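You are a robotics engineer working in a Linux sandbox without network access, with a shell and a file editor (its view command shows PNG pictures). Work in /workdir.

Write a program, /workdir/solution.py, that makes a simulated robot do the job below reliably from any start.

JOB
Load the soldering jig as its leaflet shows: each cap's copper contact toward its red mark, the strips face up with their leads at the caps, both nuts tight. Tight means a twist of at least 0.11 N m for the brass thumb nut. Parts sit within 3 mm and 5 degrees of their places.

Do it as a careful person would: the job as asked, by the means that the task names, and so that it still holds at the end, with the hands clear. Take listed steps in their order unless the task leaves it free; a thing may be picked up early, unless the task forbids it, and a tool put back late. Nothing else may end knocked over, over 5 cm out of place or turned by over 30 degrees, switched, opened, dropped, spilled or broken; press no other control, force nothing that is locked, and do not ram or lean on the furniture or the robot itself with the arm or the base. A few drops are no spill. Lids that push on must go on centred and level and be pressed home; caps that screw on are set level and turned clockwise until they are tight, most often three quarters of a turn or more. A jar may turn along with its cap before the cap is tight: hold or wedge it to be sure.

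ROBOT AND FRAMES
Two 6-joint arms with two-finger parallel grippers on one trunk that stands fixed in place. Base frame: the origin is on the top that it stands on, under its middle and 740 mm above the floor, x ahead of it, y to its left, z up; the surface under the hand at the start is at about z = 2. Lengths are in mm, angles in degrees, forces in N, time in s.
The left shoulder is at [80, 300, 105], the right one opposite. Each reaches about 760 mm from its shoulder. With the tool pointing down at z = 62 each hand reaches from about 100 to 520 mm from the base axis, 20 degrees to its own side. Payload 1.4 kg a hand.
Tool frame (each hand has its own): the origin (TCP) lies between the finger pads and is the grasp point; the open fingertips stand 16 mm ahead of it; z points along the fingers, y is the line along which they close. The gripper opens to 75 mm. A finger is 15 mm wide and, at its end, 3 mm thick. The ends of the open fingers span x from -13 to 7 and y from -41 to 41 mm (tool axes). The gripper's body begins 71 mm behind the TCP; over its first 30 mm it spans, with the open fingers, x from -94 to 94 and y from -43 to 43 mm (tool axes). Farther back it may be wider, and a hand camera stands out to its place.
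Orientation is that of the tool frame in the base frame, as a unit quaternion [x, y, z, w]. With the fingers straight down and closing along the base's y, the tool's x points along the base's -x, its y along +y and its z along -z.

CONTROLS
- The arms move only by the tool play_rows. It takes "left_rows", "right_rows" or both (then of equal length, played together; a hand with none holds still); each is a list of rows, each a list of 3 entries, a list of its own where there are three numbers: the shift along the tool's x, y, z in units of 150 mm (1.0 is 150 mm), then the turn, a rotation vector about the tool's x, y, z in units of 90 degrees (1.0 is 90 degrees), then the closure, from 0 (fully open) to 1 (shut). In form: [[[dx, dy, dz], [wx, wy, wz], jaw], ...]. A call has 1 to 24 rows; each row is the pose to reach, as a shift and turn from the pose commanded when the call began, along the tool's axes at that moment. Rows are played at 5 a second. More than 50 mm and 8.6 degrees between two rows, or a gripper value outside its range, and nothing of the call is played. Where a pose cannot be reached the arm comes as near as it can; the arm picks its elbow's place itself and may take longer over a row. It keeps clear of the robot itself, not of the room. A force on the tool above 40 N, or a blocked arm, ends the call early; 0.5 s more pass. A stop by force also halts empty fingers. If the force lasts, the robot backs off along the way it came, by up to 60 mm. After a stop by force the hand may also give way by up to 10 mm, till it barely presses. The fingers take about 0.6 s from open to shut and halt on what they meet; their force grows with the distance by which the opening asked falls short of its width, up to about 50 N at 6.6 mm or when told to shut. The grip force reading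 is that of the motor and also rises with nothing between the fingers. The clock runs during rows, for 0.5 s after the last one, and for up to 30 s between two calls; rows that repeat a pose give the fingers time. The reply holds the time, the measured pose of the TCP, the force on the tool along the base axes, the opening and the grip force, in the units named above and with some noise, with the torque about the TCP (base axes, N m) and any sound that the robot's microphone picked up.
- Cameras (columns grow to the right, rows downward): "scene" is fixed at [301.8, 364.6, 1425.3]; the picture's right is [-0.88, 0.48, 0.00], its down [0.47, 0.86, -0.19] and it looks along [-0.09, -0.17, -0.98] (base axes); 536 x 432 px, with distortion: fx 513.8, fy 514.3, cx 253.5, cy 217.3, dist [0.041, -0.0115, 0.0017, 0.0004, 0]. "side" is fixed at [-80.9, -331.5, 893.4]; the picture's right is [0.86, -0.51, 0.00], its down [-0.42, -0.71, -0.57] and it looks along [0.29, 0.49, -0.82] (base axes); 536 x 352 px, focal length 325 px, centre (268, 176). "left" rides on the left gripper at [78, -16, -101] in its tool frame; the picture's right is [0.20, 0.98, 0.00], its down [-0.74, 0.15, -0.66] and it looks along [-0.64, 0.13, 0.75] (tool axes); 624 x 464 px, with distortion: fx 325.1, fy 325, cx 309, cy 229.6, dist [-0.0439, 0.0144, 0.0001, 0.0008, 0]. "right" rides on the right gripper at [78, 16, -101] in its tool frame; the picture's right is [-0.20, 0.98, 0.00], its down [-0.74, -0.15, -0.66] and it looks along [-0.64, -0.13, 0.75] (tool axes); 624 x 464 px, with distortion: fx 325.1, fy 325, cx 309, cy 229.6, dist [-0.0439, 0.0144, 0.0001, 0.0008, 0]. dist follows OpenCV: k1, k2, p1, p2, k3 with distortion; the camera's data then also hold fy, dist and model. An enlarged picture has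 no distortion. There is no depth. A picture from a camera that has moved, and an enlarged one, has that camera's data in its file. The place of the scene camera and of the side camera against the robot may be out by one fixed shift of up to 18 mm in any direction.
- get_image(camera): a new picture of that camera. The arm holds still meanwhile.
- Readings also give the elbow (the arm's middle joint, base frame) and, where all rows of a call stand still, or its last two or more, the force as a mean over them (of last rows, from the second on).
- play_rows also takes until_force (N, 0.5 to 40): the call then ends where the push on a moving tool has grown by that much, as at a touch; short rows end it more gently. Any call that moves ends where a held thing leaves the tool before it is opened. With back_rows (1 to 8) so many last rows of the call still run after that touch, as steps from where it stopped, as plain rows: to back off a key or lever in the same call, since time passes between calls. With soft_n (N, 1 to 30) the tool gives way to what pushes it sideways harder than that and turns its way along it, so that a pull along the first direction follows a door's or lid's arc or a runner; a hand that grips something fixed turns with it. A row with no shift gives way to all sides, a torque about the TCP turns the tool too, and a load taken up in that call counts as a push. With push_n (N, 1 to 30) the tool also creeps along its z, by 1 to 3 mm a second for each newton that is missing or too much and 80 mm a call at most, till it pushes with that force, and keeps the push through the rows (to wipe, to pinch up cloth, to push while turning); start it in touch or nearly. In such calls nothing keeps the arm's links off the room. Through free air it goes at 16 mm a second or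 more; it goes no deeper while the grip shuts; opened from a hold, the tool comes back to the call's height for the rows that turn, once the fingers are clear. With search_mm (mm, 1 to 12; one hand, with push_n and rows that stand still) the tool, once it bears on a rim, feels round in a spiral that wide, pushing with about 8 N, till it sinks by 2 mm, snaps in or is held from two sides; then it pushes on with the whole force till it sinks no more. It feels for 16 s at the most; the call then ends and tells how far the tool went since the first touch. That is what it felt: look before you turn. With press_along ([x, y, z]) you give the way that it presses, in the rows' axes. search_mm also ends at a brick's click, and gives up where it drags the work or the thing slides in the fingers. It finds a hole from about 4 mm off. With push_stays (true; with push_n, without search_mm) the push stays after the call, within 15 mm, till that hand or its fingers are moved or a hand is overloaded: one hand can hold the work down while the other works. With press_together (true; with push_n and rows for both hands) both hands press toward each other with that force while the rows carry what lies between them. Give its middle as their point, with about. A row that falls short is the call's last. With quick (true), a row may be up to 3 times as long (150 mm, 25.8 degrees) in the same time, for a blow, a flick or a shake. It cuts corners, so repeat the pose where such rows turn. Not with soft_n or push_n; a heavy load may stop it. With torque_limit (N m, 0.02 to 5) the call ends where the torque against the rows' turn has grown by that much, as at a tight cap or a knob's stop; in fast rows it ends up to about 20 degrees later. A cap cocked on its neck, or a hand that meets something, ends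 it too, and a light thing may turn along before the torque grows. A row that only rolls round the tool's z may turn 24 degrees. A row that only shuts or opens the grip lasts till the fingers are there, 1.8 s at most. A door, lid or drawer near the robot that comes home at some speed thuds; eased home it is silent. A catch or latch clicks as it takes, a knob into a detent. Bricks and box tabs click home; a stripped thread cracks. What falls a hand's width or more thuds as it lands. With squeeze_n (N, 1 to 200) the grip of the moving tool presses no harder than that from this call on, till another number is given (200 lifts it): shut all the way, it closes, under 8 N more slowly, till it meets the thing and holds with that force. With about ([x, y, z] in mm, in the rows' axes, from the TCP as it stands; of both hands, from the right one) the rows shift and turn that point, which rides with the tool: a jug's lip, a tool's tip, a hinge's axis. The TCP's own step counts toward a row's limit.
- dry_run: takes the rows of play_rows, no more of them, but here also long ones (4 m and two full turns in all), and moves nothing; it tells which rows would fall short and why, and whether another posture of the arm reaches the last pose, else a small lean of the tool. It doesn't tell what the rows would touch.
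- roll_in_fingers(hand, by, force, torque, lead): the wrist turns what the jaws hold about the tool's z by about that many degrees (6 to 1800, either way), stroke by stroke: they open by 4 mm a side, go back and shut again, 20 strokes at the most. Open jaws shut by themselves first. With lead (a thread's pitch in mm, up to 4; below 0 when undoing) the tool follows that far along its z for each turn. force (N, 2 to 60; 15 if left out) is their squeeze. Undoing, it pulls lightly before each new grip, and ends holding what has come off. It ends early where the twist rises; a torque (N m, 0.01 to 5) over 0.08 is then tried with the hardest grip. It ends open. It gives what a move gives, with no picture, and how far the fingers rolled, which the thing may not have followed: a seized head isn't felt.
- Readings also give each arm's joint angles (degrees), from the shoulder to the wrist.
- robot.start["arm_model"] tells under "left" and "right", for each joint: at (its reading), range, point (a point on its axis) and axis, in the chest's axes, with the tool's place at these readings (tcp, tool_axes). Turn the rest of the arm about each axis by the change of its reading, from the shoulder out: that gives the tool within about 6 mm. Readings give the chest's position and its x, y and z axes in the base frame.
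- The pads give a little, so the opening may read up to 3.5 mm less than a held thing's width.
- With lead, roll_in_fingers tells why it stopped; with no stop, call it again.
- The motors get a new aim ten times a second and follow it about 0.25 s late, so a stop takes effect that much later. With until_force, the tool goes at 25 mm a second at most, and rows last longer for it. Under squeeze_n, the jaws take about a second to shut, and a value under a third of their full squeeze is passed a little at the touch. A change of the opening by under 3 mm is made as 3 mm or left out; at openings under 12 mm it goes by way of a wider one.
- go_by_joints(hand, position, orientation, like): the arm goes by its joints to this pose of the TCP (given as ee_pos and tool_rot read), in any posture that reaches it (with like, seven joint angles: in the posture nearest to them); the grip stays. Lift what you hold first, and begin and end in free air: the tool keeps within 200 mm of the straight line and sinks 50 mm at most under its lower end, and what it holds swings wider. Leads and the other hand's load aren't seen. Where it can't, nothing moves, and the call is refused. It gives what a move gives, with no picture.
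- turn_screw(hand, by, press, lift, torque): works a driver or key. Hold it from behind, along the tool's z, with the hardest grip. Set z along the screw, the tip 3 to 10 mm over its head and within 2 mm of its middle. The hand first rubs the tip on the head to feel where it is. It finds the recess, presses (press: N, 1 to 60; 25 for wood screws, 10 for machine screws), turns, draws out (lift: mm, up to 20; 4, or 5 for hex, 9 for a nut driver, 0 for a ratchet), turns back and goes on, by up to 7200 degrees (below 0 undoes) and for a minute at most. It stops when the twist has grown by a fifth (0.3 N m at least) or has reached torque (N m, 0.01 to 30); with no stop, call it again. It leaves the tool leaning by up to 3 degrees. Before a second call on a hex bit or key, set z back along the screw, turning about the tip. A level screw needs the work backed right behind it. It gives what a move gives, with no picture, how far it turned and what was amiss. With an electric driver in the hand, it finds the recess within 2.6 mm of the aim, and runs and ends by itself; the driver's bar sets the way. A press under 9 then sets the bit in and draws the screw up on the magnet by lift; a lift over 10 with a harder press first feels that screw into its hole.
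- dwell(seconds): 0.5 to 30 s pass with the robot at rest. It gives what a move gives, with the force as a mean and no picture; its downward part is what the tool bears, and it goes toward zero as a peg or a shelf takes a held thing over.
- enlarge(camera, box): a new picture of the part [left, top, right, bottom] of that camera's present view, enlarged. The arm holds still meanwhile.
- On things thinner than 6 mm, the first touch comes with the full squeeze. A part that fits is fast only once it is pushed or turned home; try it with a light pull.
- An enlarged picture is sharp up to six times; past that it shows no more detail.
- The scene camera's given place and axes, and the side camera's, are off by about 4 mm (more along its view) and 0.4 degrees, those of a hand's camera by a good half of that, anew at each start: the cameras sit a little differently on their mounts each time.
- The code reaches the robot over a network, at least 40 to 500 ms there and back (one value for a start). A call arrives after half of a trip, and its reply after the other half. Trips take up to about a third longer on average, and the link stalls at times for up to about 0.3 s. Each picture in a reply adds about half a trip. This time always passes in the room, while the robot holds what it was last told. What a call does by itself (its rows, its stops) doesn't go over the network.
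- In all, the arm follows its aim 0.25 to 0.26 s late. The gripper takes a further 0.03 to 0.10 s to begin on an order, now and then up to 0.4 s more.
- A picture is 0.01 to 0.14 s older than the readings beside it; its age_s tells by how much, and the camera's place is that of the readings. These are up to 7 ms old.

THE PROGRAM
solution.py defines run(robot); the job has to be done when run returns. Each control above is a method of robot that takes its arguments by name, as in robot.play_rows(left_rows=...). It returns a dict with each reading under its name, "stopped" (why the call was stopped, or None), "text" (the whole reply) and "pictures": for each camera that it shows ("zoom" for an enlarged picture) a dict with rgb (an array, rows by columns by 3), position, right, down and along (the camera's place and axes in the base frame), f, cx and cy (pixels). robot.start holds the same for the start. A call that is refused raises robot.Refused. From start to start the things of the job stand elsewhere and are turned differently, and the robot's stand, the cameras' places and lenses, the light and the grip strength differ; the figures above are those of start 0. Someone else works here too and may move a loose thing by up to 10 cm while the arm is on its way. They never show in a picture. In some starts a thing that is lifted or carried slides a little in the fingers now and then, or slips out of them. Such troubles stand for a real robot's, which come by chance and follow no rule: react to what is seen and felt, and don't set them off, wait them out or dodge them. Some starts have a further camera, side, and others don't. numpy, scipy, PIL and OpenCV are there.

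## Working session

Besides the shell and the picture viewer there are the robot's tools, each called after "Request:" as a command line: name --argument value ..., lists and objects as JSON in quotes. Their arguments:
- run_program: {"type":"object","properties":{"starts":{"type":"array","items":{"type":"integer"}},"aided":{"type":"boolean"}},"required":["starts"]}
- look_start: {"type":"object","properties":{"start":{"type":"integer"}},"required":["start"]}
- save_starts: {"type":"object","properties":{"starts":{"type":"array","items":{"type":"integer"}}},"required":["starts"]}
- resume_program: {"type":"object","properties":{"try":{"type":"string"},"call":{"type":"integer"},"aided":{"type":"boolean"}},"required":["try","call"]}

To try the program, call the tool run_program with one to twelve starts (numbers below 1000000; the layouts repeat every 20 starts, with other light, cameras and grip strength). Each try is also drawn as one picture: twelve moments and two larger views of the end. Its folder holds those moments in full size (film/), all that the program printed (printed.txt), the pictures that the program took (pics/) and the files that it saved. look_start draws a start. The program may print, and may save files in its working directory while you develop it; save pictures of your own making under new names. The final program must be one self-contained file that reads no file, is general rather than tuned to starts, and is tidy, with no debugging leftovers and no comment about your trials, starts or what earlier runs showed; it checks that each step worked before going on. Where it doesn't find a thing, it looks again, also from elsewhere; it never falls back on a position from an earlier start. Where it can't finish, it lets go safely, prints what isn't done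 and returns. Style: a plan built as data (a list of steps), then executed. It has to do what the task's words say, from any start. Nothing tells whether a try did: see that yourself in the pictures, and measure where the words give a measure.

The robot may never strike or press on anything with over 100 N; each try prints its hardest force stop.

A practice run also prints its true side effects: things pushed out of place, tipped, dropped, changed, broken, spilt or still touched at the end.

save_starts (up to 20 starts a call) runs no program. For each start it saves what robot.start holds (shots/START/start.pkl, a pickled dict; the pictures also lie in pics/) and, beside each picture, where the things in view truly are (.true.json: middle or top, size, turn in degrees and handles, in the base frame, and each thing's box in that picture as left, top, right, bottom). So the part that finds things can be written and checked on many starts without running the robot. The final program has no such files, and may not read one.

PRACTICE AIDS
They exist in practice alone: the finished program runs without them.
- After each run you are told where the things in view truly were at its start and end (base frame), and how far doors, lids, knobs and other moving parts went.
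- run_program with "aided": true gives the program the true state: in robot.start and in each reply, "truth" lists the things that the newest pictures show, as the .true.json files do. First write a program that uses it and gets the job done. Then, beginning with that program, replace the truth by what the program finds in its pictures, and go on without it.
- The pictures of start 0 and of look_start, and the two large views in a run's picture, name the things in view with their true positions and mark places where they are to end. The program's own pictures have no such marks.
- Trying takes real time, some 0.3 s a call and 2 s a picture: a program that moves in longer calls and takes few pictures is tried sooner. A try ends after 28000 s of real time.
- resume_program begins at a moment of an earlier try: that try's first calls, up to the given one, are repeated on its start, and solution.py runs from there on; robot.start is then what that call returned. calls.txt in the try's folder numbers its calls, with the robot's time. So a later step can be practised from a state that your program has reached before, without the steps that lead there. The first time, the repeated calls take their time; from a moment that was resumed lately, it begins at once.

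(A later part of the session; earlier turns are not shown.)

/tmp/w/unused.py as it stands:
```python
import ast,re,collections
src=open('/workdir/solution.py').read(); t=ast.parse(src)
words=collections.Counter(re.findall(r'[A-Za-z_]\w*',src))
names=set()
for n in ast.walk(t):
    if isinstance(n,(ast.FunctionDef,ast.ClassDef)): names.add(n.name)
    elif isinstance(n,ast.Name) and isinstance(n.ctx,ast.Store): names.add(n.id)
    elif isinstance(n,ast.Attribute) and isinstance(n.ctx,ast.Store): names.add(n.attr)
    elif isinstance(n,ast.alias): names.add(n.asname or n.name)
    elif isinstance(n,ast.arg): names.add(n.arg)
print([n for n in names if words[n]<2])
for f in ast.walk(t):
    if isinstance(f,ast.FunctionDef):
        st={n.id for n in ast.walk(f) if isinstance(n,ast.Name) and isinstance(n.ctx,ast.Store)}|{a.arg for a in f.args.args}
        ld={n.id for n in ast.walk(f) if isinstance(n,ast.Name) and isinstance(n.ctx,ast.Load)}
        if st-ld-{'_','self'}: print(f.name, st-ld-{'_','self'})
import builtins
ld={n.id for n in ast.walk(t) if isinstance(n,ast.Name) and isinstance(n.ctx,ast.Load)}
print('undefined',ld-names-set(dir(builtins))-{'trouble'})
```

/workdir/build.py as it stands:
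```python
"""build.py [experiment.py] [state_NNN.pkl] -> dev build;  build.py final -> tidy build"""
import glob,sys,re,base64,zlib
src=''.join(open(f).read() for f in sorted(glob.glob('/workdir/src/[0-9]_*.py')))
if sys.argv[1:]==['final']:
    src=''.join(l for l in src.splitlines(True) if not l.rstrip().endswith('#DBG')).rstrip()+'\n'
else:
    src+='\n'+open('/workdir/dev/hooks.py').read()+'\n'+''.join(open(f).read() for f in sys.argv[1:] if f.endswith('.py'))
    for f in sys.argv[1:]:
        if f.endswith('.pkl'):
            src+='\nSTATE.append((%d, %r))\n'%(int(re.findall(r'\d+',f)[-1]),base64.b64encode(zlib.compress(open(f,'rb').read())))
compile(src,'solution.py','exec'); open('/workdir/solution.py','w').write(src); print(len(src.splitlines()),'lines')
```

```bash
cd /workdir && cat src/3_vision.py
```

```text
# ------------------------------------------------------------------------------ vision

NEAR, FAR = (10, 6, 4, 2), (24, 18, 13, 9, 6, 4, 2)     # pixels to look for an edge, round by round


def likeness(log, colour):
    """From 0 where the colour surely is not to 1 where it is; shade counts less than hue."""
    change = log - colour.astype(np.float32)
    light = change.mean(-1)
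    return np.exp(-(((change - light[..., None]) ** 2).sum(-1) / .25 ** 2 + (light / .45) ** 2) / 2)


class Picture:
    """An image with its camera's pose; `hidden` marks the pixels that the gripper covers."""

    def __init__(self, data):
        self.rgb = np.asarray(data["rgb"])
        self.pose = np.eye(4)
        axes = np.column_stack([data["right"], data["down"], data["along"]])
        self.pose[:3, :3] = Rotation.from_matrix(axes).as_matrix()
        self.pose[:3, 3] = data["position"]
        self.focal = np.array([data["f"], data.get("fy", data["f"])])
        self.middle = np.array([data["cx"], data["cy"]])
        self.dist = data.get("dist", np.zeros(5))
        self.size = np.array(self.rgb.shape[1::-1])
        self.hidden = np.zeros(self.rgb.shape[:2], np.uint8)
        self.log = np.log(cv2.GaussianBlur(self.rgb.astype(np.float32), (0, 0), .6) + 12)
        coarse = self.log[::4, ::4]
        red, green, blue = coarse.transpose(2, 0, 1)
        mat = coarse[(green > red + .12) & (green > blue + .03)]
        self.cast = np.float32(np.median(mat, 0) - LOG_COLOURS["mat"] if len(mat) > 100 else 0)

    @property
    def eye(self):
        return self.pose[:3, 3]

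    def depth(self, points):
        return (points - self.eye) @ self.pose[:3, 2]

    def project(self, points):
        d = (points - self.eye) @ self.pose[:3, :3]
        x, y = (d[..., i] / np.maximum(d[..., 2], 1e-3) for i in (0, 1))
        k1, k2, p1, p2, k3 = self.dist
        r = np.minimum(x * x + y * y, 2.5)
        g = 1 + r * (k1 + r * (k2 + r * k3))
        return self.middle + self.focal * np.stack(
            [x * g + 2 * p1 * x * y + p2 * (r + 2 * x * x),
             y * g + p1 * (r + 2 * y * y) + 2 * p2 * x * y], -1)

    def shows(self, points):
        uv = self.project(points)
        inside = ((uv > 3) & (uv < self.size - 4)).all(-1) & (self.depth(points) > 20)
        u, v = uv[inside].astype(int).T
        inside[inside] = self.hidden[v, u] == 0
        return inside

    def cover(self, cloud):
        """Hide what lies behind these balls (x, y, z, radius)."""
        radii = (cloud[:, 3] + 8) * self.focal[0] / self.depth(cloud[:, :3])
        for (u, v), radius in zip(self.project(cloud[:, :3]), radii):
            cv2.circle(self.hidden, (int(u), int(v)), int(radius), 1, -1)

    def cover_unchanged(self, before):
        """Hide what looks the same as in an earlier picture of the same view."""
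        change = cv2.GaussianBlur(self.log - before.log, (0, 0), 2)
        self.hidden = (abs(change - np.median(change, (0, 1))).max(2) < .05).astype(np.uint8)

    def box_around(self, points):
        """A box to enlarge, in the picture's own proportions, that holds these points."""
        uv = self.project(np.asarray(points, float))
        half = self.size / 2 * np.clip((np.ptp(uv, axis=0) / self.size).max(), 1 / 6, 1)
        middle = np.clip((uv.min(0) + uv.max(0)) / 2, half, self.size - half)
        return [int(v) for v in (*(middle - half), *(middle + half))]

    def sample(self, image, uv):
        uv = uv.astype(np.float32)
        return cv2.remap(image, uv[..., 0], uv[..., 1], cv2.INTER_LINEAR,
                         borderMode=cv2.BORDER_REPLICATE)

    def colours(self, points):
        """Logarithms of the colours at these points, freed of the picture's cast."""
        return self.sample(self.log, self.project(points)[None])[0] - self.cast


def ray_hits(solid, eye, rays):
    """How far along each ray the solid is met (infinity for a miss)."""
    def slab(i, low, high):
        step = np.where(abs(rays[:, i]) < 1e-9, 1e-9, rays[:, i])
        a, b = (low - eye[i]) / step, (high - eye[i]) / step
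        return np.minimum(a, b), np.maximum(a, b)

    def tube(x, y, radius):
        e = eye[:2] - (x, y)
        a, b = (rays[:, :2] ** 2).sum(1) + 1e-12, rays[:, :2] @ e
        root = np.sqrt(np.maximum(b * b - a * (e @ e - radius ** 2), 0))
        return (-b - root) / a, (-b + root) / a

    spans = [slab(2, *solid.z)]
    if solid.radius:
        spans.append(tube(*solid.centre, solid.radius))
    else:
        spans += [slab(i, *span(solid.half[i], solid.centre[i])) for i in (0, 1)]
    near, far = np.max([s[0] for s in spans], 0), np.min([s[1] for s in spans], 0)
    for hole in solid.holes:
        a, b = tube(*hole)
        near = np.where((a < near) & (near < b), b, near)
    return np.where((near < far) & (near > 0), near, np.inf)


def first_hits(bodies, eye, rays):
    """Index and distance of the first solid on each ray; the last index is the ground."""
    reach = [ray_hits(solid, apply(inv(T), eye), rays @ T[:3, :3])
             for solids, T in bodies for solid in solids] + [np.full(len(rays), 1e6)]
    return np.argmin(reach, 0), np.min(reach, 0)


def levels(bodies, points, side=1):
    """Heights at which the upright lines through the points meet bodies, from above or below."""
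    eye = np.array([*points[:, :2].mean(0), side * 1e5])
    return (1 - first_hits(bodies, eye, points * (1, 1, 0) - eye)[1]) * eye[2]


def outline(solid, eye, step):
    """Points on the solid's outline as seen from the eye, with their outward normals."""
    points, normals = [], []
    if not solid.radius:
        for n in np.array([(1, 0), (0, 1), (-1, 0), (0, -1)]):
            along = n[::-1] * solid.half
            t = np.linspace(-1, 1, max(2, int(2 * norm(along) / step)) + 2)[1:-1, None]
            points.append(solid.centre + n * solid.half + t * along)
            normals.append(np.tile(n, (len(t), 1)))
    rims = [(*solid.centre, solid.radius, 1)] if solid.radius else []
    for x, y, radius, sign in rims + [(*hole, -1) for hole in solid.holes]:
        a = np.linspace(0, 2 * np.pi, max(10, int(6.3 * radius / step)), endpoint=False)
        ring = np.column_stack([np.cos(a), np.sin(a)])
        points.append((x, y) + radius * ring)
        normals.append(sign * ring)
    points, normals = np.vstack(points), np.vstack(normals)
    facing = ((eye[:2] - points) * normals).sum(1) > 0
    levels = np.where(facing == (eye[2] > solid.z[0]), *solid.z)
    return np.c_[points, levels], np.c_[normals, np.zeros(len(points))]


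@dataclass
class Edges:
    """Edge points of a model in one picture and the changes of colour expected across them."""
    points: np.ndarray      # in the model's frame
    uv: np.ndarray
    normals: np.ndarray     # in the picture, pointing outward
    changes: np.ndarray     # one alternative for each of the looks


def visible_edges(picture, solids, T, others=(), pixels=4):
    eye = apply(inv(T), picture.eye)
    step = pixels * norm(eye) / picture.focal[0]
    parts = [(i, *outline(s, eye, step)) for i, s in enumerate(solids) if s.sharp]
    owner = np.concatenate([np.full(len(p), i) for i, p, _ in parts])
    points, normals = (np.vstack([part[k] for part in parts]) for k in (1, 2))
    shown = picture.shows(apply(T, points))
    owner, points, normals = owner[shown], points[shown], normals[shown]

    world, rays = apply(T, points), apply(T, points) - picture.eye
    tangents = np.cross((0, 0, 1), normals) @ T[:3, :3].T
    outward = unit(np.cross(rays, tangents))
    outward *= np.sign((outward * (normals @ T[:3, :3].T)).sum(1))[:, None]
    uv, depth = picture.project(world), picture.depth(world)
    across = unit(picture.project(world + .1 * tangents) - uv)[:, ::-1] * (1, -1)
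    across *= np.sign((across * (picture.project(world + .1 * outward) - uv)).sum(1))[:, None]

    bodies = [(solids, T), *others]
    aside = outward * (1.5 * depth / picture.focal[0])[:, None]
    index, reach = first_hits(bodies, picture.eye, np.vstack([rays - aside, rays + aside]))
    inner, outer = np.split(index, 2)
    names = [s.colour for body, _ in bodies for s in body]
    tints = np.array([[look[name] for name in names + ["ground"]] for look in LOOKS])
    changes = (tints[:, outer] - tints[:, inner]).transpose(1, 0, 2)
    good = ((inner == owner) & (norm(changes[:, 0], axis=1) > .1)
            & (np.split(reach, 2)[1] > 1 - 4 / depth))
    return Edges(points[good], uv[good], across[good], unit(changes[good]))


def match_edges(picture, edges, reach):
    """Offset in pixels from each edge point to the edge in the image, and whether one is there."""
    steps = np.arange(-reach - 2, reach + 2.1, .5)
    line = edges.uv[:, None] + steps[:, None] * edges.normals[:, None]
    beside = (edges.normals[:, ::-1] * (1, -1))[:, None]
    profile = sum(picture.sample(picture.log, line + k * beside) for k in (-1.5, 0, 1.5)) / 3
    change = profile[:, 6:] - profile[:, :-6]
    strength = np.einsum("nsc,nkc->nsk", change, edges.changes).max(2)
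    peak = strength > .55 * (norm(change, axis=2) + .03)
    peak[:, [0, -1]] = False
    peak[:, 1:-1] &= (strength[:, 1:-1] >= strength[:, :-2]) & (strength[:, 1:-1] > strength[:, 2:])
    score = peak * np.minimum(strength, .35 + .3 * strength) * np.exp(-.6 * (steps[3:-3] / reach) ** 2)
    rows, best = np.arange(len(score)), score.argmax(1).clip(1, score.shape[1] - 2)
    found = (score[rows, best] > 0) & (strength[rows, best] > .12)

    window = np.exp(profile[rows[:, None], best[:, None] + np.arange(-1, 8)])
    rise = window[:, -1] - window[:, 0]
    share = ((window - window[:, :1]) * rise[:, None]).sum((1, 2)) / ((rise ** 2).sum(1) + 1e-6)
    return steps[best + 3] + np.clip(2.25 - share / 2, -1, 1), found


@dataclass
class Fit:
    pose: np.ndarray
    matched: int = 0        # edge points that were found, and those that were not
    missed: int = 1

    @property
    def share(self):
        return self.matched / (self.matched + self.missed)

    def score(self):
        return self.matched - self.missed

    def good(self, share=.5, count=25):
        return self.share >= share and self.matched >= count


def fit_edges(pictures, edges_of, start, guess, pivot, spread, reaches):
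    """The pose near `guess` that lays a model's edges on those in the pictures.

    It is tied to `start` by `spread`, the likely shifts and turns in the axes of `pivot`.
    """
    spread, carried = np.asarray(spread, float), inv(pivot) @ start
    change = inv(pivot) @ guess @ inv(carried)
    x = np.r_[change[:3, 3], turn_of(change)]

    def moved(x):
        return pivot @ pose(x[:3], x[3:]) @ carried

    for reach in reaches:
        pairs, expected = [], 0
        for picture in pictures:
            edges = edges_of(picture, moved(x))
            if len(edges.uv):
                offset, found = match_edges(picture, edges, reach)
                target = edges.uv + offset[:, None] * edges.normals
                pairs.append((picture, edges.points[found], target[found], edges.normals[found]))
                expected += len(found)
        if not pairs:
            return Fit(start)

        def misses(x):
            return np.concatenate([((p.project(apply(moved(x), X)) - target) * n).sum(1)
                                   for p, X, target, n in pairs])

        for i in range(4):
            r = misses(x)
            J = np.column_stack([(misses(x + 1e-3 * e) - r) / 1e-3 for e in np.eye(6)])
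            w = 1 / (1 + (r / max(.5, reach / (3 + 1.5 * i))) ** 2) ** 2
            x = x - np.linalg.solve(J.T @ (J * w[:, None]) + np.diag(spread ** -2),
                                    J.T @ (w * r) + x / spread ** 2)
    scale = np.concatenate([p.focal[0] / p.depth(apply(start, X)) for p, X, _, _ in pairs])
    matched = int((abs(misses(x)) < np.maximum(1.2, .35 * scale)).sum())
    return Fit(moved(x), matched, expected - matched)


def slide_edges(picture, edges_of, poses, reach):
    """The best of the given poses, and the same shifted by up to `reach` px to fit the picture."""
    smooth = cv2.GaussianBlur(picture.log, (0, 0), 1.3)
    stride = 1 if reach < 16 else 2
    slopes = np.dstack([cv2.copyMakeBorder(cv2.Sobel(smooth, -1, *d) / 8, *[reach] * 4, 0)
                        for d in ((1, 0), (0, 1))])
    best, choice = -np.inf, (poses[0], poses[0])
    for T in poses:
        edges = edges_of(picture, T)
        if not len(edges.uv):
            continue
        weights = np.einsum("nd,nkc->ndck", edges.normals, edges.changes).reshape(-1, 6, 2)
        votes = sum(
            (slopes[v:v + 2 * reach + 1:stride, u:u + 2 * reach + 1:stride] @ w).max(2).clip(-.02, .06)
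            for (u, v), w in zip(edges.uv.round().astype(int), weights.astype(np.float32)))
        if votes.max() > best:
            shift = np.array(np.unravel_index(votes.argmax(), votes.shape))[::-1] * stride - reach
            depth = picture.depth(apply(T, edges.points)).mean()
            best, choice = votes.max(), (T, pose(picture.pose[:3, :2] @ (shift * depth / picture.focal)) @ T)
    return choice


def locate(pictures, solids, start, spread, others=(), search=0, turns=(0,), pivot=None,
           reaches=(5, 3, 2)):
    """Fit a model, first looking `search` mm and the given turns around `start`."""
    def edges_of(picture, T, pixels=4):
        return visible_edges(picture, solids, T, others, pixels)

    first_start = start  #DBG
    guess, pivot = start, start if pivot is None else pivot
    if search:
        first = pictures[0]
        reach = int(search * first.focal[0] / norm(first.eye - start[:3, 3])) + 2
        start, guess = slide_edges(first, lambda p, T: edges_of(p, T, 7),
                                   [pivot @ flat(yaw=a) @ inv(pivot) @ start for a in turns], reach)
    fit = fit_edges(pictures, edges_of, start, guess, pivot, spread, reaches)
    dev_fit(pictures, edges_of, fit, solids, dict(start=first_start, spread=spread, others=others, search=search, turns=turns, pivot=pivot, reaches=reaches))  #DBG
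    return fit


def best_lane(pictures, solids, fit, spread, others=(), pivot=None):
    """A row of holes also fits one hole off, so try the neighbouring places too."""
    fits = [locate(pictures, solids, fit.pose @ flat(y=y), spread, others, pivot=pivot, reaches=NEAR)
            for y in (-LANE_PITCH, 0, LANE_PITCH)]
    return max([fit, *(other for other in fits if other.matched > fit.matched / 2)], key=Fit.score)


def slid_to_ends(picture, solids, T, others):
    """The pose T of a long model, slid along itself to where its colour ends.

    Its long edges, which rule a fit, tell nothing of that.
    """
    body, (across, along) = solids[0], np.argsort(solids[0].half)
    half, ways = body.half[along], np.eye(3)
    steps, shifts = (np.arange(-end, end + .1, .5) for end in (round(1.8 * half), round(.8 * half)))
    lines = np.outer(np.linspace(-.7, .7, 5) * body.half[across], ways[across]) + body.z[1] * UP
    points = apply(T, (np.outer(steps, ways[along])[:, None] + lines).reshape(-1, 3))
    seen = picture.shows(points) & (first_hits(others, picture.eye, points - picture.eye)[1] > .99)
    colours, inside = picture.colours(points), abs(steps.repeat(len(lines))) < half
    if (seen & inside).sum() < 200:
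        return T
    votes = seen * (likeness(colours, np.median(colours[seen & inside], 0)) - .3).clip(max=.3)
    scores = (abs(steps - shifts[:, None]) < half) @ votes.reshape(len(steps), -1).mean(1)
    return T @ pose(shifts[np.argmax(scores - .02 * abs(shifts))] * ways[along])


class TopView:
    """Pictures laid onto a level plane, with the mat's colour as the reference for the rest."""

    def __init__(self, pictures, frame, corners, height, cell):
        self.frame, self.cell, self.corner = frame, cell, np.array(corners)[:, 0]
        x, y = np.meshgrid(*(np.arange(*ends, cell) for ends in corners))
        points = apply(frame, np.dstack([x, y, np.full(x.shape, height)]))
        self.log = np.zeros((*x.shape, 3), np.float32)
        self.known = np.zeros(x.shape, bool)
        for picture in pictures:
            shown = picture.shows(points) & ~self.known
            self.log[shown] = (picture.sample(picture.log, picture.project(points)) - picture.cast)[shown]
            self.known |= shown

    def evidence(self, colour):
        return likeness(self.log, FROM_ABOVE[colour]) * self.known

    def find(self, solids, colours, turns, count):
        """The best (score, pose) where the model's colours show inside and not around it."""
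        radius = int((max(norm(np.abs(s.centre) + s.half) + s.radius for s in solids) + 10) / self.cell)
        axis = self.cell * np.arange(-radius, radius + 1)
        index, _ = first_hits([(solids, np.eye(4))], 1e5 * UP, grid(axis, axis, [-1e5]))
        names = np.array([s.colour for s in solids] + [""])[index].reshape(len(axis), -1).T
        ring = cv2.getStructuringElement(cv2.MORPH_ELLIPSE, (2 * round(7 / self.cell) + 1,) * 2)
        layers = []
        for colour in colours:
            inside = (names == colour).astype(np.float32)
            around = cv2.dilate(inside, ring) - inside
            layers.append((self.evidence(colour), inside / inside.sum() - around / around.sum()))
        best, yaws = np.full(self.known.shape, -1.), np.zeros(self.known.shape)
        for yaw in turns:
            turn = cv2.getRotationMatrix2D((radius, radius), -float(yaw), 1)
            score = np.mean([cv2.filter2D(image, -1, cv2.warpAffine(mask, turn, mask.shape), borderType=0)
                             for image, mask in layers], 0)
            yaws[score > best] = yaw
            best = np.maximum(best, score)
        found = []
        for _ in range(count):
            row, col = np.unravel_index(best.argmax(), best.shape)
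            place = flat(*self.corner + self.cell * np.array([col, row]), 0, yaws[row, col])
            found.append((best[row, col], self.frame @ place))
            size = footprint(solids) / self.cell + 4
            body = cv2.boxPoints(((float(col), float(row)), size, yaws[row, col]))
            cv2.fillConvexPoly(best, body.round().astype(np.int32), -1)
        return found
```

```bash
cd /workdir && python3 build.py final && awk 'length>110' solution.py; grep -nE "DBG|note\(|checkpoint|dev_|truth|open\(|pickle" solution.py; python3 /tmp/w/unused.py; python3 -m pyflakes solution.py 2>/dev/null | head; head -40 solution.py; md5sum solution.py
```

```text
2289 lines
[]
undefined set()
"""Load the soldering jig: caps, keeper plate, strips, pressure bar and nuts.

The scene camera gives the layout. Each arm calibrates itself on the jig with its own
camera, and every part is measured again before it is taken, while it is held and after
it is let go. Lengths are in mm, angles in degrees, poses are 4 x 4 matrices.
"""
import contextlib
import functools
import itertools
import math
from dataclasses import dataclass, replace

import cv2
import numpy as np
from numpy.linalg import inv, norm
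from scipy.optimize import least_squares
from scipy.spatial.transform import Rotation


class Trouble(Exception):
    """A step did not go as planned."""


class NoWay(Trouble):
    """A move was not begun, since nothing leads there safely."""


class Stopped(Trouble):
    """The robot ended a move early."""


# ---------------------------------------------------------------------------- geometry

UP = np.array([0., 0, 1])


def pose(shift=(0, 0, 0), turn=(0, 0, 0)):
    T = np.eye(4)
    T[:3, :3] = cv2.Rodrigues(np.radians(np.asarray(turn, float)))[0]
    T[:3, 3] = shift
37e783231bc7a3410ff417fb39d9df11  solution.py
```

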